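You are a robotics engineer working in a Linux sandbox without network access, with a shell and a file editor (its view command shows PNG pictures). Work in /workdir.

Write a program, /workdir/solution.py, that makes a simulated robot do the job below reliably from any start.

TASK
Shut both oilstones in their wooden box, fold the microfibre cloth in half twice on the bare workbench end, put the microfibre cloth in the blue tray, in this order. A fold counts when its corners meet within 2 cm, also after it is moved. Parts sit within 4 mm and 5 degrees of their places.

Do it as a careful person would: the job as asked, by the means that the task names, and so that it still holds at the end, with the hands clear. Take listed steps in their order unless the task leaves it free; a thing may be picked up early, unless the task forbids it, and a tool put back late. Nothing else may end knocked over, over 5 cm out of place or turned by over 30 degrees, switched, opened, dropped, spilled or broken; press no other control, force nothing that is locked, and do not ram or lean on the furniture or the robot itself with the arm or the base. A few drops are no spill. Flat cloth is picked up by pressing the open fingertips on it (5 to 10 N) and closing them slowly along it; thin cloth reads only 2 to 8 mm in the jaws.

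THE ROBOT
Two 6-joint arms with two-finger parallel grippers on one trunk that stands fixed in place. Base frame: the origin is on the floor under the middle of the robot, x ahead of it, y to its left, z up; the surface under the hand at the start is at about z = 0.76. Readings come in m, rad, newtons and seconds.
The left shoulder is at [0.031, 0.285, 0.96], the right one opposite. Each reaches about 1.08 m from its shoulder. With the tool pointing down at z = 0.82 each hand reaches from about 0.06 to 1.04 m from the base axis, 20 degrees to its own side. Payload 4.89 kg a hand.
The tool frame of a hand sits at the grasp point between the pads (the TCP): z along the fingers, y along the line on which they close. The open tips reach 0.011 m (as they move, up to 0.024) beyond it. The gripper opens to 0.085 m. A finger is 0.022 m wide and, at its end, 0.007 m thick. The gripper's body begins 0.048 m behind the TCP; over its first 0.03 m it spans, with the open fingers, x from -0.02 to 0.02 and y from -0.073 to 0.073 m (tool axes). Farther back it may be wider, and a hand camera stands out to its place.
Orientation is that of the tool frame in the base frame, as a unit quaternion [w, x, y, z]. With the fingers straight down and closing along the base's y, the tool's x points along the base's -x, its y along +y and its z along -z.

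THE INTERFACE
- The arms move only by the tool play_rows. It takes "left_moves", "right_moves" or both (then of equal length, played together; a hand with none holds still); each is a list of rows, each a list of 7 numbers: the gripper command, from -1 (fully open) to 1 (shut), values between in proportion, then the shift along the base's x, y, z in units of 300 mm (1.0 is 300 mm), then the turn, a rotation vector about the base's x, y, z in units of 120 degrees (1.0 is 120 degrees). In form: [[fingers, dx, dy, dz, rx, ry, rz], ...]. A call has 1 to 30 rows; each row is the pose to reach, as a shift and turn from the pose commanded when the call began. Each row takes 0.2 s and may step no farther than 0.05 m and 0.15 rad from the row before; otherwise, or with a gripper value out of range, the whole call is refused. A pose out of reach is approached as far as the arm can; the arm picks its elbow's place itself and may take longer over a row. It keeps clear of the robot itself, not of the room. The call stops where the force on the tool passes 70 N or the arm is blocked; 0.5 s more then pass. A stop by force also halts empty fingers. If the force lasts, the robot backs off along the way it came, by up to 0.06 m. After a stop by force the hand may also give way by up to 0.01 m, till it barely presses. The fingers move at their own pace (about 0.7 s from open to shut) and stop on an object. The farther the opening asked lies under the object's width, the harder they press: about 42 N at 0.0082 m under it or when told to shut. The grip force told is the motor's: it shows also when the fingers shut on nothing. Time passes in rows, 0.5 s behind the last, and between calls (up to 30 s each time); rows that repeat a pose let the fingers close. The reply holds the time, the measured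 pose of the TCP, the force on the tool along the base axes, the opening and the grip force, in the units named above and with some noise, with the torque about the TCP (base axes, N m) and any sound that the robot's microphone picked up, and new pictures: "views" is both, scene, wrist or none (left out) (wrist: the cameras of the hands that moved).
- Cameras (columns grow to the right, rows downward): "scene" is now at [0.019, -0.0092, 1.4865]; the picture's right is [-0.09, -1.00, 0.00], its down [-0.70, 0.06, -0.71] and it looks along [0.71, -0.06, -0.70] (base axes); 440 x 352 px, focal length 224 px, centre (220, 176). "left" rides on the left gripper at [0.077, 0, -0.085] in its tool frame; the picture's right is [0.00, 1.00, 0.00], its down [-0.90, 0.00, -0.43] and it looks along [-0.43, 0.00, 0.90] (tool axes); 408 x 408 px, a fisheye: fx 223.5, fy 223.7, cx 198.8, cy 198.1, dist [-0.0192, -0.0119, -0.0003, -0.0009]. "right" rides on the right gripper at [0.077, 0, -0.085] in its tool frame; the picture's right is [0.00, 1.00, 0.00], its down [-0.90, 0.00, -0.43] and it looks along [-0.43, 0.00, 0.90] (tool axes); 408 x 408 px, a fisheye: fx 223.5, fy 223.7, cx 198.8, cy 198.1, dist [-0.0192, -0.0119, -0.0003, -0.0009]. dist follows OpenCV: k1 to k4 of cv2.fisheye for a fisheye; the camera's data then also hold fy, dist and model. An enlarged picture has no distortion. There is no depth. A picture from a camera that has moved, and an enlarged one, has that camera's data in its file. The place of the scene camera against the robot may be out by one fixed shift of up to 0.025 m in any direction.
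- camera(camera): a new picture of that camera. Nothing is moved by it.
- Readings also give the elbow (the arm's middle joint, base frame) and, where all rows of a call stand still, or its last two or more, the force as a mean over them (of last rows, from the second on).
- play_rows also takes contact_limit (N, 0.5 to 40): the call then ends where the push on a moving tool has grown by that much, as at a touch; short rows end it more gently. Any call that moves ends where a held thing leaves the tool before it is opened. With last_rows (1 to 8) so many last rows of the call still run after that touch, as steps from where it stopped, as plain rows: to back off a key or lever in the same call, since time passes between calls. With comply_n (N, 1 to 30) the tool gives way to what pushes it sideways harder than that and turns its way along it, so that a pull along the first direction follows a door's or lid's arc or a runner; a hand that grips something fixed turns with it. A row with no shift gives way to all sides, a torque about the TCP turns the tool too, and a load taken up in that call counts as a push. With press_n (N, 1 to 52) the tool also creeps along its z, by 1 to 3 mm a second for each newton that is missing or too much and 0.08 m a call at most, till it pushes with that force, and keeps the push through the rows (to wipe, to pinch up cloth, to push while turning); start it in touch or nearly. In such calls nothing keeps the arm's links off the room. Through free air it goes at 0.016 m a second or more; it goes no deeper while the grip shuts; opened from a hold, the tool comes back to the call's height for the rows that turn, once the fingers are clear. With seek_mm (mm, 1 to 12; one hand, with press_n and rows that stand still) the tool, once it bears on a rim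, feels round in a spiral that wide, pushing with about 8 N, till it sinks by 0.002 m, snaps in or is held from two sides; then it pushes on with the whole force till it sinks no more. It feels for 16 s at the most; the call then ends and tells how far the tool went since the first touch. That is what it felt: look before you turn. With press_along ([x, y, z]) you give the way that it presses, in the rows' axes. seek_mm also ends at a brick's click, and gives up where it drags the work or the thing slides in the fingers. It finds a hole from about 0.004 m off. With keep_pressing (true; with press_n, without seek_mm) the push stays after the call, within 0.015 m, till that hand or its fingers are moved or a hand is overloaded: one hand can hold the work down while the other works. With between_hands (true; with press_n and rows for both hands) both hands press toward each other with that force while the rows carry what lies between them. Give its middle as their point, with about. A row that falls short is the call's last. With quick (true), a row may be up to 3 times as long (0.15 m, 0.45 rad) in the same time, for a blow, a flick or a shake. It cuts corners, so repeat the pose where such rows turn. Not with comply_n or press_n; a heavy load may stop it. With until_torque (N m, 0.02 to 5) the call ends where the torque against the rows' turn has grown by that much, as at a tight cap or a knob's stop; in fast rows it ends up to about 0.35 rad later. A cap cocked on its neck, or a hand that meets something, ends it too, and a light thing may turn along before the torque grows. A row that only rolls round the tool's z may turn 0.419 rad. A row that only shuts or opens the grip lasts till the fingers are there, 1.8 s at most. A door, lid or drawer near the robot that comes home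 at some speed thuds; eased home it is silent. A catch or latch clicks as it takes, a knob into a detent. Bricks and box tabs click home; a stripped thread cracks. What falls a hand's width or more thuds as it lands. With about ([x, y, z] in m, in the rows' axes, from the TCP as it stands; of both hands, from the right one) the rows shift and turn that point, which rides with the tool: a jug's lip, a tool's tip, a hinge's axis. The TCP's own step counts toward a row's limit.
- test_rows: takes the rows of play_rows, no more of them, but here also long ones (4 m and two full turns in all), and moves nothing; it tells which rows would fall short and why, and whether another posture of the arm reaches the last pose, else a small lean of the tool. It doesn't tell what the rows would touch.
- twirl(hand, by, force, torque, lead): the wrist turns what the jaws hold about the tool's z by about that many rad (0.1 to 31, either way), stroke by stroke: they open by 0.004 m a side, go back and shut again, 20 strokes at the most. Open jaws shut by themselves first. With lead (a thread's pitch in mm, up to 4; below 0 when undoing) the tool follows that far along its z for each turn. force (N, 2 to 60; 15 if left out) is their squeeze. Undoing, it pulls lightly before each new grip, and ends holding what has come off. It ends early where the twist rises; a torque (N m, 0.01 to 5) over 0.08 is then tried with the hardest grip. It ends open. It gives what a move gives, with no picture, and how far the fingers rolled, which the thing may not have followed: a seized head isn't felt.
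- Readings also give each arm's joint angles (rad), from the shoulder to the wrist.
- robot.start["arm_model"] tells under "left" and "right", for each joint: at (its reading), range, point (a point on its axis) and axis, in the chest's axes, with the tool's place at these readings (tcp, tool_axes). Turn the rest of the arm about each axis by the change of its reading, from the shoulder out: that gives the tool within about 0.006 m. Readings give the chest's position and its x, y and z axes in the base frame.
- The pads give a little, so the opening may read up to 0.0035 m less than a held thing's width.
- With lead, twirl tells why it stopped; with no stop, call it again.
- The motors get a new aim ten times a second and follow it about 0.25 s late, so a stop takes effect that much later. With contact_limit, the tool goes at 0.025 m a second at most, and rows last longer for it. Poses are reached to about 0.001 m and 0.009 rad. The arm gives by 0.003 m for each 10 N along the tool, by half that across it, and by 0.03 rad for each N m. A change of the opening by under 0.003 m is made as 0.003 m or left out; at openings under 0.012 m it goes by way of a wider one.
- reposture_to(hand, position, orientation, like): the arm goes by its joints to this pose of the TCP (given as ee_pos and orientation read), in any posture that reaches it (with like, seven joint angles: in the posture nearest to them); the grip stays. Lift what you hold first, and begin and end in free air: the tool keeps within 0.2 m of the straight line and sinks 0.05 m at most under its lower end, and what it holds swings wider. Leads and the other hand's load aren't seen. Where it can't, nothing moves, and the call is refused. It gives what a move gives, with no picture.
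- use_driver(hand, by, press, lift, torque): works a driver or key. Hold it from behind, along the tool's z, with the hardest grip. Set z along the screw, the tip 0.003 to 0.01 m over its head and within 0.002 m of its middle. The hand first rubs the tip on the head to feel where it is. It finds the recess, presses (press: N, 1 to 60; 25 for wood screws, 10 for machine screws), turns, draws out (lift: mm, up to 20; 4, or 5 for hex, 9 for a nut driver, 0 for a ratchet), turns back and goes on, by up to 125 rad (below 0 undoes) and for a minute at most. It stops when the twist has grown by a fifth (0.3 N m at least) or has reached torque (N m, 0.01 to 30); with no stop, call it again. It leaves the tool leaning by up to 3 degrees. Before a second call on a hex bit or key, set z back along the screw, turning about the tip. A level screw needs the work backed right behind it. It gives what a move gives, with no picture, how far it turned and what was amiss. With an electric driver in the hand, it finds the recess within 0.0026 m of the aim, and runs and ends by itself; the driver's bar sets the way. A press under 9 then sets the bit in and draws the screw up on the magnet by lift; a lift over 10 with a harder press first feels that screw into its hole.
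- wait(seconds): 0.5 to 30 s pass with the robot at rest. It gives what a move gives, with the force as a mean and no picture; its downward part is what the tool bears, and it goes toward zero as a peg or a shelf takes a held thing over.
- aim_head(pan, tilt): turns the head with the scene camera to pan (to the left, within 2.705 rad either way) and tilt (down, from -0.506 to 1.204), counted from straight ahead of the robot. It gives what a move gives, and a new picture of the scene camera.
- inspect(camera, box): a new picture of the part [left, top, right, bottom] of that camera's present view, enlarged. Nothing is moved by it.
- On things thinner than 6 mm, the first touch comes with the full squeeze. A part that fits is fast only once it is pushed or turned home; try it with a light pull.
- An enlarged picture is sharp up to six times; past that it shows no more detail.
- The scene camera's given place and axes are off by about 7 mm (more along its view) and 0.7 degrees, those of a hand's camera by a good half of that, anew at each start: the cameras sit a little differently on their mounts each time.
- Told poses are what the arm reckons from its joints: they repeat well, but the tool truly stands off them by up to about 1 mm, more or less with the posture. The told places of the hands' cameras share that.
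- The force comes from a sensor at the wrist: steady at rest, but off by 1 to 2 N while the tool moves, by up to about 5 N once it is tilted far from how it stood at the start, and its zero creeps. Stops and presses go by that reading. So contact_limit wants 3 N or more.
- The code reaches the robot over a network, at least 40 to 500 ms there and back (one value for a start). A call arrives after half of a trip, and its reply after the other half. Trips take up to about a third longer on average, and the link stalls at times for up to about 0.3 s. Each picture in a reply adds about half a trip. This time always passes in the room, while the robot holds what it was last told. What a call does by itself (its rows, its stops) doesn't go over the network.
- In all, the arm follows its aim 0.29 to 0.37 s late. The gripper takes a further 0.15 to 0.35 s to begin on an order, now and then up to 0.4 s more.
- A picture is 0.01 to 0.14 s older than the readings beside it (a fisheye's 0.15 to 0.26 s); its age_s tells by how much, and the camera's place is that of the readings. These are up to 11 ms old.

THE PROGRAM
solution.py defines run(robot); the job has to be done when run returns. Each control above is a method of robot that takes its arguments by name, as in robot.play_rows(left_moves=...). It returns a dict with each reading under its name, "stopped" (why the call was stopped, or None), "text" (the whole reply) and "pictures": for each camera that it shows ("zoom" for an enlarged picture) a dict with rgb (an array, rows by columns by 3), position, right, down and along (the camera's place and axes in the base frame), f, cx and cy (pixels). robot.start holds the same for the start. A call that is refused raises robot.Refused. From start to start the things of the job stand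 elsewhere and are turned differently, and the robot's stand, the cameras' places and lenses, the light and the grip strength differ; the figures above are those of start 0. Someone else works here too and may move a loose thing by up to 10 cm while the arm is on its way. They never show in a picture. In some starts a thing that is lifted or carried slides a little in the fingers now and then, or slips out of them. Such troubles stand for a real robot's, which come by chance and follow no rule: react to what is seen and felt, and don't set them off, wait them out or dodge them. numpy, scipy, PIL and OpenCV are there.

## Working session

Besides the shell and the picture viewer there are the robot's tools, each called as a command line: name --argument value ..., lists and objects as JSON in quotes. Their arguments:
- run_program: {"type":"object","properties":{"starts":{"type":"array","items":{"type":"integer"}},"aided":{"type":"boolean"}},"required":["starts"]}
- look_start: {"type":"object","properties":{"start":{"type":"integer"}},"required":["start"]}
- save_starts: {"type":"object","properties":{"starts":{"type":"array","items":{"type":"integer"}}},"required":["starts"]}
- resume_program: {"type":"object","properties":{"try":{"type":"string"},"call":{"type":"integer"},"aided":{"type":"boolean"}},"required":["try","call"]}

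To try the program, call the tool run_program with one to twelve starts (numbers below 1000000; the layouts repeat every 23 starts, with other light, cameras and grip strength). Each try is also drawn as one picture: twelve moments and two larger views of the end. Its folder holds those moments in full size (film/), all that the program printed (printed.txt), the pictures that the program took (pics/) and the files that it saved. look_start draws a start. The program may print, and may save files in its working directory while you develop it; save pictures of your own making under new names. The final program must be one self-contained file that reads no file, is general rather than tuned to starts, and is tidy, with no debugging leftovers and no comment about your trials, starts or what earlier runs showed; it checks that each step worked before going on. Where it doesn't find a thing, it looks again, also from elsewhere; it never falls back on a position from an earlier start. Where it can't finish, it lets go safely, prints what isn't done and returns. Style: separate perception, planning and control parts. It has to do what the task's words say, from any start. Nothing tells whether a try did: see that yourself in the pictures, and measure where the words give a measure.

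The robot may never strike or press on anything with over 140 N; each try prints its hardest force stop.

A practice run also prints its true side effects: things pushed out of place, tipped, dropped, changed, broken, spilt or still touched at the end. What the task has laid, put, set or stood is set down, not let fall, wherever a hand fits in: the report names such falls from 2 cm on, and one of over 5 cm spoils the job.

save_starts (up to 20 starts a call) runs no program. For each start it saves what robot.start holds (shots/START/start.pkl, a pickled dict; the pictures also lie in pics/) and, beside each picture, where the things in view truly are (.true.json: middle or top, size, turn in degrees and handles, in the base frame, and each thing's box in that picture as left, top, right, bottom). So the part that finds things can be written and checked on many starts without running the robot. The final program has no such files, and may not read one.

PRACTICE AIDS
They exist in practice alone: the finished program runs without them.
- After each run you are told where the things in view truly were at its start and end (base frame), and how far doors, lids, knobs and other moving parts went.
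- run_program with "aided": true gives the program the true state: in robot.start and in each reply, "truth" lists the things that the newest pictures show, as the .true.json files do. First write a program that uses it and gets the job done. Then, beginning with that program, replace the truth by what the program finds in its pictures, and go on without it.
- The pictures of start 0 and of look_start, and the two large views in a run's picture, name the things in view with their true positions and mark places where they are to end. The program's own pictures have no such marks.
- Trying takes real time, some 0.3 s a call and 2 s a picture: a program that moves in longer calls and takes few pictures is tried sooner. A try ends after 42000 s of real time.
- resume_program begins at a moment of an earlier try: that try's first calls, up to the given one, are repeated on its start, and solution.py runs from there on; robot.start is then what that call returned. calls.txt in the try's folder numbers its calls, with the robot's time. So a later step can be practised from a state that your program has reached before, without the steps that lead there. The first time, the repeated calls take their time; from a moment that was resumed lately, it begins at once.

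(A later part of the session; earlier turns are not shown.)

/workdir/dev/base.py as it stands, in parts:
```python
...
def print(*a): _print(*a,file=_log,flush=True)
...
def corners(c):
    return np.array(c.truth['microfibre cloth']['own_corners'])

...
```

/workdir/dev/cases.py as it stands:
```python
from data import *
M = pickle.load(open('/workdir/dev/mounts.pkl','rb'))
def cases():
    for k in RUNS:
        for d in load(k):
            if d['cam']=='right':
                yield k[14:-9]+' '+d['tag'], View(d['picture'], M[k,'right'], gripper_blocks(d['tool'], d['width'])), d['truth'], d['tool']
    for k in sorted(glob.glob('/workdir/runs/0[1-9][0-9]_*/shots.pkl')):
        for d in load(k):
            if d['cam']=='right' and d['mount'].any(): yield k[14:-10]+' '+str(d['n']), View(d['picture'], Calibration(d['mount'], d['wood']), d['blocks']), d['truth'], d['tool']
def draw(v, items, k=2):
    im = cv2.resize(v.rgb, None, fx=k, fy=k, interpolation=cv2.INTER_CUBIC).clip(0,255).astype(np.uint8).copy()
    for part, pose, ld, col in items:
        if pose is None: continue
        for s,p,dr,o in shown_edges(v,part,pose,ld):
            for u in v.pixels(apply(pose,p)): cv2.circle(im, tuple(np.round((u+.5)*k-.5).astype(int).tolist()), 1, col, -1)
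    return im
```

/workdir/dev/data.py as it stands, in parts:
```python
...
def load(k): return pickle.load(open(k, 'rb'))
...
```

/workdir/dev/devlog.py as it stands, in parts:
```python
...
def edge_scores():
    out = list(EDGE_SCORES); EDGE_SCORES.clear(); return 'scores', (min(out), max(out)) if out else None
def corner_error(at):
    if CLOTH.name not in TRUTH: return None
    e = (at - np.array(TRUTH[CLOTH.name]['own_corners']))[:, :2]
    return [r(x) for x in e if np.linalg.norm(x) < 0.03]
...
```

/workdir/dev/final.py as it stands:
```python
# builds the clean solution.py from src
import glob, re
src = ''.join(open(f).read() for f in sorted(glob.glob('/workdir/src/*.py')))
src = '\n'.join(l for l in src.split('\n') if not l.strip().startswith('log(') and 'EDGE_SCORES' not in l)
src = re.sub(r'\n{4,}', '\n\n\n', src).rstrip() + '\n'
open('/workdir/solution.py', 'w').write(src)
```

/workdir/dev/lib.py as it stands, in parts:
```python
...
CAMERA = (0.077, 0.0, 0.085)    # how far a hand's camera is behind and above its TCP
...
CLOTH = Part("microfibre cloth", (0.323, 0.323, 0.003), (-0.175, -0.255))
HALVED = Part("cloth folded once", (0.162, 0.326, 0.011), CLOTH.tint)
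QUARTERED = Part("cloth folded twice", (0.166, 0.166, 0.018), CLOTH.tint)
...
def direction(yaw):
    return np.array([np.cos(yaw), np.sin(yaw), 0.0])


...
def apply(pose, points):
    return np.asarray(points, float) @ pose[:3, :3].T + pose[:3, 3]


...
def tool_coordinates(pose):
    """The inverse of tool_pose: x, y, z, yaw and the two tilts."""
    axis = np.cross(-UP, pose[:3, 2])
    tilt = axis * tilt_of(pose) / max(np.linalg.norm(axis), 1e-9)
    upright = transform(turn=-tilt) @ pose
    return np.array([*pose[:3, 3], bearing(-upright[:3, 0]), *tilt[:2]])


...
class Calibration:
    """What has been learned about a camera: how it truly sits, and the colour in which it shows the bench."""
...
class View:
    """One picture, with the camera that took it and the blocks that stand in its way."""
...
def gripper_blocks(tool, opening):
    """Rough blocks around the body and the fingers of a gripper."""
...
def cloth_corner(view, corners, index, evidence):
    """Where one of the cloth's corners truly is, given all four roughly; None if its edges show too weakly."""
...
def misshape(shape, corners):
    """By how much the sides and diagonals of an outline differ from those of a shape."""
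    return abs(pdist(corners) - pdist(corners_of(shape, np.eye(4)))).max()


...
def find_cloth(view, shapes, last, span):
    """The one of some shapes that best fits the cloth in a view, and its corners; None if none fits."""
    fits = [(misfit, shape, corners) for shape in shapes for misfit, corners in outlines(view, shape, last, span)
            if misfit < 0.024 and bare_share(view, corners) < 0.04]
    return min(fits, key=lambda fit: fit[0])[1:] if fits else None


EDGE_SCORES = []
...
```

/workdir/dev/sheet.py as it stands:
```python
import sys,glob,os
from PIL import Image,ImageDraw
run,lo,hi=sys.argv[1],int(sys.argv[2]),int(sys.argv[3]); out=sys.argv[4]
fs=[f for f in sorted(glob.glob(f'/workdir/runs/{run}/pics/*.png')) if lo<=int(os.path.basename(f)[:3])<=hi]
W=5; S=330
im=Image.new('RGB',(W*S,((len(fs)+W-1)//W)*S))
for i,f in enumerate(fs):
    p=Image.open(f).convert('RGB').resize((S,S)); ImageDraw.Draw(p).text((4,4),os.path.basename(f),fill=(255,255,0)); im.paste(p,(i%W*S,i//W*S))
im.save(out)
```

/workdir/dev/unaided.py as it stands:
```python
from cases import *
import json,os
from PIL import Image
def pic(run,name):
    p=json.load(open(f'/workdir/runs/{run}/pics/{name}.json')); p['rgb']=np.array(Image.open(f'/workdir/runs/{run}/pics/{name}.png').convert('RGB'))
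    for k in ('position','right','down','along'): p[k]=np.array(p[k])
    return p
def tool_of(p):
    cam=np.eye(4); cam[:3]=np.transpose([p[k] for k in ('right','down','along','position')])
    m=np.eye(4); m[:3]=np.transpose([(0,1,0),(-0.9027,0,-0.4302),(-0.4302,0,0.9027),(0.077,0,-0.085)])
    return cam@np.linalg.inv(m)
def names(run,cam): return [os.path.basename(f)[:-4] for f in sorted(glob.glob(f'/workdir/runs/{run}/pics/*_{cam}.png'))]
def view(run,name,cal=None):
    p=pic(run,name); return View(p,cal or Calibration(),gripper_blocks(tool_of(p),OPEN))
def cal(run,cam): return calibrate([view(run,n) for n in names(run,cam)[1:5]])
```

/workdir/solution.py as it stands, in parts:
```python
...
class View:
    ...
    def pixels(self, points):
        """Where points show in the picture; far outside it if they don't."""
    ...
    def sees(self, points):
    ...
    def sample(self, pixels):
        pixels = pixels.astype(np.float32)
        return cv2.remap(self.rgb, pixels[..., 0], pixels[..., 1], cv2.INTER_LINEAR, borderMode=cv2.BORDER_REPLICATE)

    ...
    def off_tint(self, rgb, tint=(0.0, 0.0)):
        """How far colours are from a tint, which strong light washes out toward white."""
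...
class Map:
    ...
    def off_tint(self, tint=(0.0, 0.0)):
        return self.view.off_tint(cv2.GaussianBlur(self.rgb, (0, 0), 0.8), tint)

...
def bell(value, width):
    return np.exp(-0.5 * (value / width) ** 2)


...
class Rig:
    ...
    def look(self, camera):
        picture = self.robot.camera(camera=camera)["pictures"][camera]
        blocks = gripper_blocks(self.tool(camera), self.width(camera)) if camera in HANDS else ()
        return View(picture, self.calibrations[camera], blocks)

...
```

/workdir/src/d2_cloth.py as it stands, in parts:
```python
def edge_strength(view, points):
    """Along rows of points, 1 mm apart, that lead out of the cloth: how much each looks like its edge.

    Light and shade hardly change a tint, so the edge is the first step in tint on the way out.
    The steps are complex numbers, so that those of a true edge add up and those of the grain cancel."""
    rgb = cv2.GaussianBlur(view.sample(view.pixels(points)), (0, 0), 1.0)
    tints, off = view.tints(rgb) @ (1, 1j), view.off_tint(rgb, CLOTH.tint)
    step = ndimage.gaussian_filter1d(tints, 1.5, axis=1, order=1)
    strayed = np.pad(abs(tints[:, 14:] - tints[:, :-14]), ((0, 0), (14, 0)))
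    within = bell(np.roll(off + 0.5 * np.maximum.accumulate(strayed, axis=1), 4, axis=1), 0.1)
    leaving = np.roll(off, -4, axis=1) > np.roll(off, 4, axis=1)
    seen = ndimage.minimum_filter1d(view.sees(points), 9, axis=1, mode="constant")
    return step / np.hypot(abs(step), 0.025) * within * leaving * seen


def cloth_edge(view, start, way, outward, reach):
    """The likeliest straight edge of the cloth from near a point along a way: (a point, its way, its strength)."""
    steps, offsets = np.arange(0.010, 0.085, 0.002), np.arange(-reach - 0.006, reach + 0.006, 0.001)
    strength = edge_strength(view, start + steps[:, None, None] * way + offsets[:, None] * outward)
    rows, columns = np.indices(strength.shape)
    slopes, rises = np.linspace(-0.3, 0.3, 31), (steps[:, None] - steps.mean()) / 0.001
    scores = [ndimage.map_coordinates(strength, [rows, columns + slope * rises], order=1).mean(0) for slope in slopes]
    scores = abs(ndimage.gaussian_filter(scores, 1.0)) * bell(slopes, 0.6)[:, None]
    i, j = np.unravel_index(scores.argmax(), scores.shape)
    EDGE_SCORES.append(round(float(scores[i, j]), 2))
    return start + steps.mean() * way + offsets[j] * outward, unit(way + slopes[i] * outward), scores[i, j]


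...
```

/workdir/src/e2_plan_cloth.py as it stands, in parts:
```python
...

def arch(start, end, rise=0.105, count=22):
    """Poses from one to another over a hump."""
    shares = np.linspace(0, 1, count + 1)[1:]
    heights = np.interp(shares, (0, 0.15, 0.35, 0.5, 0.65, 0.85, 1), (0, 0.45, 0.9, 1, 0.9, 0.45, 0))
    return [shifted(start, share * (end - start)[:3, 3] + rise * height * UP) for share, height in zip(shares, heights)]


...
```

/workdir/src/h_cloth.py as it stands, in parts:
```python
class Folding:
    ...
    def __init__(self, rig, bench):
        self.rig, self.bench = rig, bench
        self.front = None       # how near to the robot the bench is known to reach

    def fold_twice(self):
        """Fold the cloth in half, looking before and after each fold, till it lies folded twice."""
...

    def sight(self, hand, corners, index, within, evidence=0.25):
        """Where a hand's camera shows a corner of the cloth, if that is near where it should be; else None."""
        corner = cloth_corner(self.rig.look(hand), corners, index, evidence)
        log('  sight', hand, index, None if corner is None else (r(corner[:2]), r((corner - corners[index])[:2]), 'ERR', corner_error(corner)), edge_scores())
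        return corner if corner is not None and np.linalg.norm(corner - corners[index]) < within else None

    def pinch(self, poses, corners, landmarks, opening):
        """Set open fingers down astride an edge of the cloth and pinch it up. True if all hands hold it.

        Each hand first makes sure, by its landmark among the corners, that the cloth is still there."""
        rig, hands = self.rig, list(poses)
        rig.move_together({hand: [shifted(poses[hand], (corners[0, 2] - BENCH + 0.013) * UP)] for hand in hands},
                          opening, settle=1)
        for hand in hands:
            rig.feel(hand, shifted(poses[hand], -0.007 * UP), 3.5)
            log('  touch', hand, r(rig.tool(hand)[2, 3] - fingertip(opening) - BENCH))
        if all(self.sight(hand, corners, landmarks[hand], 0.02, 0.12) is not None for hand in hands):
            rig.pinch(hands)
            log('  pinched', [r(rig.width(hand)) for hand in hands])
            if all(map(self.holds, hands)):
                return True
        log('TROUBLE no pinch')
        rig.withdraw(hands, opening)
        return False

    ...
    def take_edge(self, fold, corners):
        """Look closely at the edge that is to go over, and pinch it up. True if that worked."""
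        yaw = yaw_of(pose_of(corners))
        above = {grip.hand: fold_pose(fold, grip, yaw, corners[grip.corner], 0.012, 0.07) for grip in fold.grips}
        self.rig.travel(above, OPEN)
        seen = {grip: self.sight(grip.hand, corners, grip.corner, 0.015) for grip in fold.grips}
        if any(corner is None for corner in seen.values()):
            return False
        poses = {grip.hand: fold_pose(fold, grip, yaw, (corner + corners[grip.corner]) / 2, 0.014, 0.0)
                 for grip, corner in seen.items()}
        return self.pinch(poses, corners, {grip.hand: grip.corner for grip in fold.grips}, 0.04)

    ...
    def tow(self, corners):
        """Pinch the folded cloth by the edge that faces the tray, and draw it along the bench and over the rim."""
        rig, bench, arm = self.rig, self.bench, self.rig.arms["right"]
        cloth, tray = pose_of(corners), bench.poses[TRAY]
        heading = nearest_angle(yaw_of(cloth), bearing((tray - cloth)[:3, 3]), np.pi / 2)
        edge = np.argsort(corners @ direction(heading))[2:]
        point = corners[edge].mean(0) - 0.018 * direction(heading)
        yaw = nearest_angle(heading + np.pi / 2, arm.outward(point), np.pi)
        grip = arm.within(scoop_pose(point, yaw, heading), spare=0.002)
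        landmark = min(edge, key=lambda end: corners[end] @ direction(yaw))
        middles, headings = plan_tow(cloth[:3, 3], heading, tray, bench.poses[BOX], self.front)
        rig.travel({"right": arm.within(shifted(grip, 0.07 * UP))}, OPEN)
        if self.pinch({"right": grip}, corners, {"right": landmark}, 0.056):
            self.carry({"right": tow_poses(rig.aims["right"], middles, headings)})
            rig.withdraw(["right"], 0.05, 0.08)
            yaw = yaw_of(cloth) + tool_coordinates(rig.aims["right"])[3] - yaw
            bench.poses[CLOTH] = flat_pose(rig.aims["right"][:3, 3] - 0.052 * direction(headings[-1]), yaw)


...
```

```bash
cd /workdir/dev && cat > t_set.py <<'EOF'
from unaided import *
from multiprocessing import Pool
import sys
S=pickle.load(open('/workdir/dev/clothset.pkl','rb'))
SH={s.name:s for s in (CLOTH,HALVED,QUARTERED)}
def V(d): return View(d['p'],Calibration(*d['c']),gripper_blocks(tool_of(d['p']),d['w']))
def close(d):
    v=V(d); lib.EDGE_SCORES.clear(); c=cloth_corner(v,d['K'],d['idx'],0); s=min(lib.EDGE_SCORES)
    rng=np.random.default_rng(1); false=0
    for _ in range(6):
        K=d['K']+rng.uniform(.035,.1)*direction(rng.uniform(0,6.28))
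        x=cloth_corner(v,K,d['idx'],0.12); false+= x is not None and np.linalg.norm(x-K[d['idx']])<.02
    return s,np.linalg.norm(c-d['K'][d['idx']]),false
def wide(d):
    f=find_cloth(V(d),[SH[s] for s in d['shapes']],d['guess'],0.5); o=d['old']
    if f is None or o is None: return (f is None)!=(o is None) and ('lost' if f is None else 'gained '+f[0].name)
    if f[0].name!=o[0]: return 'shape '+f[0].name
    e=np.linalg.norm(f[1]-o[1],axis=1).max()
    return e>0.003 and f'moved {r(e)} misshape old {r(misshape(f[0],o[1]))} new {r(misshape(*f))} {f[0].name}'
if __name__=='__main__':
    C=[d for d in S if d['kind']!='wide']
    R=np.array(Pool(2).map(close,C))
    for kind in sorted({d['kind'] for d in C}):
        m=np.array([d['kind']==kind for d in C])
        print(f'{kind:28s}',m.sum(),'strength',np.round(np.percentile(R[m,0],[0,2,10,50]),2),'off',r(np.percentile(R[m,1],[50,90,98,100])),'false',int(R[m,2].sum()),'of',6*m.sum())
    for d,x in zip(C,R):
        if x[0]<(0.3 if 'above' in d['kind'] else 0.18) or x[1]>.012: print('  ',d['run'],d['n'],d['kind'],round(x[0],2),r(x[1]))
    if len(sys.argv)>1:
        W=[d for d in S if d['kind']=='wide']
        for d,x in zip(W,Pool(2).map(wide,W)):
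            if x: print(d['run'],d['n'],x)
EOF
time OMP_NUM_THREADS=1 python t_set.py
```

```text
above cloth folded once      59 strength [0.58 0.61 0.66 0.76] off [5.0, 6.8, 8.6, 9.1] false 5 of 354
above microfibre cloth       130 strength [0.44 0.46 0.76 0.82] off [1.3, 2.6, 3.7, 4.1] false 0 of 780
touch cloth folded once      59 strength [0.02 0.23 0.29 0.35] off [6.8, 10.5, 14.5, 21.9] false 16 of 354
touch cloth folded twice     60 strength [0.02 0.42 0.5  0.62] off [5.8, 10.1, 14.5, 22.9] false 0 of 360
touch microfibre cloth       124 strength [0.11 0.11 0.51 0.76] off [1.7, 3.5, 12.7, 21.4] false 10 of 744
   023_start50 125_left touch microfibre cloth 0.14 3.5
   023_start50 145_left touch cloth folded once 0.22 14.9
   023_start52 143_left touch microfibre cloth 0.23 13.9
   033_start70 156_right touch cloth folded twice 0.62 12.8
   033_start88 143_left touch cloth folded once 0.3 12.1
   038_start4613 190_right touch cloth folded twice 0.02 22.9
   038_start4616 203_left touch cloth folded once 0.02 21.9
   038_start4618 153_right touch cloth folded twice 0.45 14.8
   038_start4623 149_right touch cloth folded twice 0.56 12.1
   044_start23017 105_left touch microfibre cloth 0.11 21.4
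   044_start23017 119_left touch microfibre cloth 0.11 10.3
   044_start23017 133_left touch microfibre cloth 0.13 10.2
   044_start23017 147_left touch microfibre cloth 0.12 11.3
   044_start23017 160_left touch microfibre cloth 0.11 9.2
   044_start23017 174_left touch microfibre cloth 0.11 15.2
   044_start23017 187_left touch microfibre cloth 0.11 9.2
real	0m38.170s
user	1m13.079s
sys	0m0.610s
```

```bash
cd /workdir && md5sum solution.py && cp -r src src_backup_044 && python - <<'EOF'
f='src/d2_cloth.py'; s=open(f).read()
old=s[s.index('def edge_strength'):s.index('def cloth_edge')]
new='''def edge_strength(view, points):
    """Along rows of points, 1 mm apart, that lead out of the cloth: how much each looks like its edge.

    Light and shade hardly change a tint, so the edge is the first step in tint on the way out.
    It leads away from the cloth's tint or, in any light, to something warmer that has less blue in it.
    The steps are complex numbers, so that those of a true edge add up and those of the grain cancel."""
    def rise(values):
        return np.roll(values, -4, axis=1) - np.roll(values, 4, axis=1)

    rgb = cv2.GaussianBlur(view.sample(view.pixels(points)), (0, 0), 1.0)
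    tints, off = view.tints(rgb) @ (1, 1j), view.off_tint(rgb, CLOTH.tint)
    step = ndimage.gaussian_filter1d(tints, 1.5, axis=1, order=1)
    strayed = np.pad(abs(tints[:, 14:] - tints[:, :-14]), ((0, 0), (14, 0)))
    within = bell(np.roll(off + 0.5 * np.maximum.accumulate(strayed, axis=1), 4, axis=1), 0.1)
    leaving = (rise(off) > 0) | (rise(tints.real + tints.imag) > 0.15) & (rise(rgb[..., 2]) < 0)
    seen = ndimage.minimum_filter1d(view.sees(points), 9, axis=1, mode="constant")
    return step / np.hypot(abs(step), 0.025) * within * leaving * seen


'''
open(f,'w').write(s.replace(old,new))
EOF
cd dev && time OMP_NUM_THREADS=1 timeout 570 python t_set.py wide
```

```text
164136ae271c2dc3902b6cc5a5d19cb9  solution.py
above cloth folded once      59 strength [0.6  0.63 0.66 0.76] off [5.0, 6.6, 8.1, 9.1] false 5 of 354
above microfibre cloth       130 strength [0.65 0.66 0.76 0.83] off [1.3, 3.1, 3.8, 6.1] false 0 of 780
touch cloth folded once      59 strength [0.02 0.23 0.29 0.35] off [6.7, 10.5, 14.5, 21.9] false 19 of 354
touch cloth folded twice     60 strength [0.02 0.42 0.55 0.62] off [5.7, 10.1, 14.5, 22.9] false 0 of 360
touch microfibre cloth       124 strength [0.3  0.31 0.56 0.76] off [1.6, 3.1, 3.5, 4.1] false 9 of 744
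   023_start50 145_left touch cloth folded once 0.22 15.0
   033_start70 156_right touch cloth folded twice 0.62 12.8
   033_start88 143_left touch cloth folded once 0.3 12.1
   038_start4613 190_right touch cloth folded twice 0.02 22.9
   038_start4616 203_left touch cloth folded once 0.02 21.9
   038_start4618 153_right touch cloth folded twice 0.45 14.8
   038_start4623 149_right touch cloth folded twice 0.62 12.1
023_start50 117_left moved 3.5 misshape old 15.2 new 12.9 microfibre cloth
023_start50 140_left moved 6.6 misshape old 10.1 new 5.3 cloth folded once
023_start50 156_left moved 12.0 misshape old 9.7 new 5.3 cloth folded twice
023_start77 126_left moved 3.3 misshape old 6.6 new 5.0 cloth folded once
038_start4616 177_left moved 3.2 misshape old 9.6 new 7.8 microfibre cloth
044_start23017 097_left moved 3.4 misshape old 14.4 new 11.0 microfibre cloth
044_start23017 111_left moved 3.3 misshape old 12.4 new 10.7 microfibre cloth
044_start23017 153_left moved 4.7 misshape old 12.3 new 10.2 microfibre cloth
044_start23017 166_left moved 3.1 misshape old 11.1 new 9.5 microfibre cloth
044_start23017 180_left moved 3.3 misshape old 13.0 new 11.4 microfibre cloth
044_start23017 201_left moved 5.2 misshape old 7.2 new 4.7 cloth folded once
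044_start23017 216_left moved 9.7 misshape old 13.6 new 9.4 cloth folded twice
real	2m2.783s
user	4m0.162s
sys	0m0.879s
```

```bash
cd /workdir && python - <<'EOF'
f='src/h_cloth.py'; s=open(f).read()
s=s.replace('''        self.front = None       # how near to the robot the bench is known to reach
''','''        self.front = None       # how near to the robot the bench is known to reach
        self.missed = []        # the places at which a close look did not show a corner of the cloth
''')
old=s[s.index('    def sight('):s.index('    def pinch(')]
new='''    def sight(self, hand, corners, index, within, evidence=0.25):
        """Where a hand's camera shows a corner of the cloth, if that is near where it should be; else None.

        A corner that was missed before, and has since been seen from above in the same place, is taken to be there."""
        corner, expected = cloth_corner(self.rig.look(hand), corners, index, evidence), corners[index]
        log('  sight', hand, index, None if corner is None else (r(corner[:2]), r((corner - corners[index])[:2]), 'ERR', corner_error(corner)), edge_scores())
        if corner is not None and np.linalg.norm(corner - expected) < within:
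            return corner
        if any(np.linalg.norm(place - expected) < 0.01 for place in self.missed):
            return expected
        self.missed.append(expected)
        return None

'''
open(f,'w').write(s.replace(old,new))
EOF
ls runs/038_start4616/pics | grep png | sed 's/.png//; s/_right/r/; s/_left/l/' | tr '\n' ' '; python dev/final.py && python dev/lint.py; diff dev/final_v3.py solution.py; cp solution.py dev/final_v4.py; md5sum solution.py; awk 'length>120' solution.py
```

```text
000l 000r 000_scene 001_scene 005r 007r 010r 012r 015r 017r 020r 023r 031r 038r 040r 043r 051r 060r 063r 065r 073r 089r 105r 125r 127r 134r 145r 147r 149r 156r 164r 168l 170l 172l 174l 177l 179l 180r 184l 185r 190l 191r 198l 200l 203l 207l 213l 217r 219r 221r 226r 234r 236r unused ['_', '__init__', 'run']
[]
507a508
>     It leads away from the cloth's tint or, in any light, to something warmer that has less blue in it.
508a510,512
>     def rise(values):
>         return np.roll(values, -4, axis=1) - np.roll(values, 4, axis=1)
> 
514c518
<     leaving = np.roll(off, -4, axis=1) > np.roll(off, 4, axis=1)
---
>     leaving = (rise(off) > 0) | (rise(tints.real + tints.imag) > 0.15) & (rise(rgb[..., 2]) < 0)
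1192a1197
>         self.missed = []        # the places at which a close look did not show a corner of the cloth
1233,1235c1238,1247
<         """Where a hand's camera shows a corner of the cloth, if that is near where it should be; else None."""
<         corner = cloth_corner(self.rig.look(hand), corners, index, evidence)
<         return corner if corner is not None and np.linalg.norm(corner - corners[index]) < within else None
---
>         """Where a hand's camera shows a corner of the cloth, if that is near where it should be; else None.
> 
>         A corner that was missed before, and has since been seen from above in the same place, is taken to be there."""
>         corner, expected = cloth_corner(self.rig.look(hand), corners, index, evidence), corners[index]
>         if corner is not None and np.linalg.norm(corner - expected) < within:
>             return corner
>         if any(np.linalg.norm(place - expected) < 0.01 for place in self.missed):
>             return expected
>         self.missed.append(expected)
>         return None
12836381db4b923c33283aa65194944d  solution.py
```

```bash
cd /workdir/dev && python - <<'EOF'
from t_set import *
for d in S:
    if d['run']=='038_start4616' and d['n']>='190':
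        t=tool_of(d['p']); print(d['n'],d['kind'],r(tool_coordinates(t)[:4]), r(d['K'][:,:2]) if 'K' in d else (d['old'][0],r(d['old'][1][:,:2])))
d=[d for d in S if d['run']=='038_start4616' and d['n']=='203_left'][0]
v=V(d); lib.EDGE_SCORES.clear(); print(cloth_corner(v,d['K'],2,0), lib.EDGE_SCORES)
EOF
cd ..; python dev/sheet.py 038_start4616 198 213 view/x.png
```

```text
198_left wide [772.1, 85.8, 1035.0, -4.9] ('cloth folded once', [[645.2, 240.2], [673.5, -90.9], [833.3, -69.6], [808.2, 256.4]])
200_left above cloth folded once [752.7, -65.2, 853.0, 93.3] [[645.2, 240.2], [673.5, -90.9], [833.3, -69.6], [808.2, 256.4]]
203_left touch cloth folded once [754.3, -65.3, 787.1, 93.2] [[645.2, 240.2], [673.5, -90.9], [833.3, -69.6], [808.2, 256.4]]
213_left wide [765.7, 148.0, 1035.8, 3.5] ('cloth folded twice', [[647.8, 229.9], [662.3, 70.6], [835.3, 80.9], [815.3, 242.9]])
226_right touch cloth folded twice [749.5, 93.4, 785.9, 81.6] [[647.8, 229.9], [662.3, 70.6], [835.3, 80.9], [815.3, 242.9]]
236_right wide [937.1, -422.7, 958.1, 6.1] ('cloth folded twice', [[840.4, -320.4], [790.4, -482.8], [953.8, -524.6], [1001.6, -359.9]])
[ 0.81174062 -0.07321313  0.771     ] [0.02, 0.56, 0.02, 0.73]
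```

View /workdir/view/x.png

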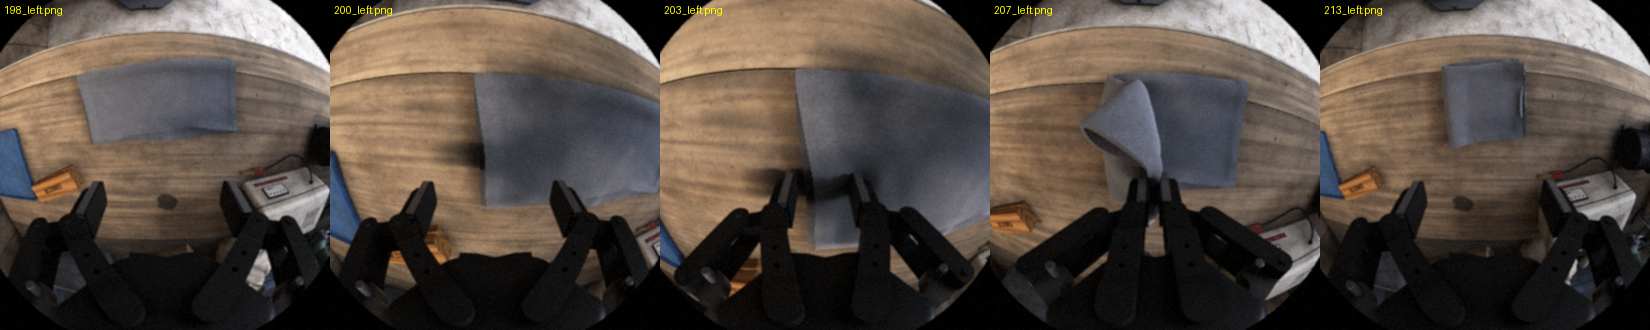

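```bash
cd /workdir && python - <<'EOF'
f='src/h_cloth.py'; s=open(f).read()
def rep(a,b):
    global s
    assert s.count(a)==1,a
    s=s.replace(a,b)
rep('def pinch(self, poses, corners, landmarks, opening):','def pinch(self, poses, corners, opening):')
rep('Each hand first makes sure, by its landmark among the corners, that the cloth is still there.','Each hand first makes sure, by the corner nearest to its camera, that the cloth is still there.')
rep('self.sight(hand, corners, landmarks[hand], 0.02, 0.12)','self.sight(hand, corners, landmark(poses[hand], corners), 0.02, 0.12)')
rep('self.pinch(poses, corners, {grip.hand: grip.corner for grip in fold.grips}, 0.04)','self.pinch(poses, corners, 0.04)')
rep('''        landmark = min(edge, key=lambda end: corners[end] @ direction(yaw))
''','')
rep('self.pinch({"right": grip}, corners, {"right": landmark}, 0.056)','self.pinch({"right": grip}, corners, 0.056)')
open(f,'w').write(s)
f='src/e2_plan_cloth.py'; s=open(f).read()
rep('def arch(start, end','''def landmark(tool, corners):
    """Which of the cloth's corners lies nearest to the camera of a hand, and so clear of its fingers."""
    return np.linalg.norm(corners - apply(tool, (CAMERA[0], CAMERA[1], -CAMERA[2])), axis=1).argmin()


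def arch(start, end''')
open(f,'w').write(s)
EOF
cd dev && sed -i "s/^SH=/for d in S:\n    if 'touch' in d['kind']:\n        i=landmark(tool_of(d['p']),d['K']); d['changed']=i!=d['idx']; d['idx']=i\nSH=/" t_set.py && OMP_NUM_THREADS=1 python t_set.py && python - <<'EOF'
from t_set import *
from collections import Counter
print(Counter((d['kind'],int(d['idx']),bool(d['changed'])) for d in S if 'touch' in d['kind']))
EOF
```

```text
above cloth folded once      59 strength [0.6  0.63 0.66 0.76] off [5.0, 6.6, 8.1, 9.1] false 5 of 354
above microfibre cloth       130 strength [0.65 0.66 0.76 0.83] off [1.3, 3.1, 3.8, 6.1] false 0 of 780
touch cloth folded once      59 strength [0.66 0.7  0.76 0.81] off [1.1, 2.0, 2.6, 2.9] false 0 of 354
touch cloth folded twice     60 strength [0.09 0.42 0.55 0.62] off [5.7, 10.1, 14.5, 19.0] false 0 of 360
touch microfibre cloth       124 strength [0.3  0.31 0.56 0.76] off [1.6, 3.1, 3.5, 4.1] false 9 of 744
   033_start70 156_right touch cloth folded twice 0.62 12.8
   038_start4613 190_right touch cloth folded twice 0.09 19.0
   038_start4618 153_right touch cloth folded twice 0.45 14.8
   038_start4623 149_right touch cloth folded twice 0.62 12.1
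Counter({('touch microfibre cloth', 0, False): 65, ('touch microfibre cloth', 1, False): 59, ('touch cloth folded once', 1, True): 59, ('touch cloth folded twice', 1, False): 58, ('touch cloth folded twice', 2, False): 1, ('touch cloth folded twice', 1, True): 1})
```

```bash
cd /workdir && python dev/final.py && python dev/lint.py; awk 'length>120' solution.py; python -c "import solution"; rm -rf __pycache__; diff dev/final_v3.py solution.py; cp solution.py dev/final_v4.py; md5sum solution.py
```

```text
unused ['_', '__init__', 'run']
[]
507a508
>     It leads away from the cloth's tint or, in any light, to something warmer that has less blue in it.
508a510,512
>     def rise(values):
>         return np.roll(values, -4, axis=1) - np.roll(values, 4, axis=1)
> 
514c518
<     leaving = np.roll(off, -4, axis=1) > np.roll(off, 4, axis=1)
---
>     leaving = (rise(off) > 0) | (rise(tints.real + tints.imag) > 0.15) & (rise(rgb[..., 2]) < 0)
741a746,750
> def landmark(tool, corners):
>     """Which of the cloth's corners lies nearest to the camera of a hand, and so clear of its fingers."""
>     return np.linalg.norm(corners - apply(tool, (CAMERA[0], CAMERA[1], -CAMERA[2])), axis=1).argmin()
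> 
> 
1192a1202
>         self.missed = []        # the places at which a close look did not show a corner of the cloth
1233,1235c1243,1252
<         """Where a hand's camera shows a corner of the cloth, if that is near where it should be; else None."""
<         corner = cloth_corner(self.rig.look(hand), corners, index, evidence)
<         return corner if corner is not None and np.linalg.norm(corner - corners[index]) < within else None
---
>         """Where a hand's camera shows a corner of the cloth, if that is near where it should be; else None.
> 
>         A corner that was missed before, and has since been seen from above in the same place, is taken to be there."""
>         corner, expected = cloth_corner(self.rig.look(hand), corners, index, evidence), corners[index]
>         if corner is not None and np.linalg.norm(corner - expected) < within:
>             return corner
>         if any(np.linalg.norm(place - expected) < 0.01 for place in self.missed):
>             return expected
>         self.missed.append(expected)
>         return None
1237c1254
<     def pinch(self, poses, corners, landmarks, opening):
---
>     def pinch(self, poses, corners, opening):
1240c1257
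<         Each hand first makes sure, by its landmark among the corners, that the cloth is still there."""
---
>         Each hand first makes sure, by the corner nearest to its camera, that the cloth is still there."""
1246c1263
<         if all(self.sight(hand, corners, landmarks[hand], 0.02, 0.12) is not None for hand in hands):
---
>         if all(self.sight(hand, corners, landmark(poses[hand], corners), 0.02, 0.12) is not None for hand in hands):
1269c1286
<         return self.pinch(poses, corners, {grip.hand: grip.corner for grip in fold.grips}, 0.04)
---
>         return self.pinch(poses, corners, 0.04)
1316d1332
<         landmark = min(edge, key=lambda end: corners[end] @ direction(yaw))
1319c1335
<         if self.pinch({"right": grip}, corners, {"right": landmark}, 0.056):
---
>         if self.pinch({"right": grip}, corners, 0.056):
59da983a76af63b8797a7c2f5927c449  solution.py
```

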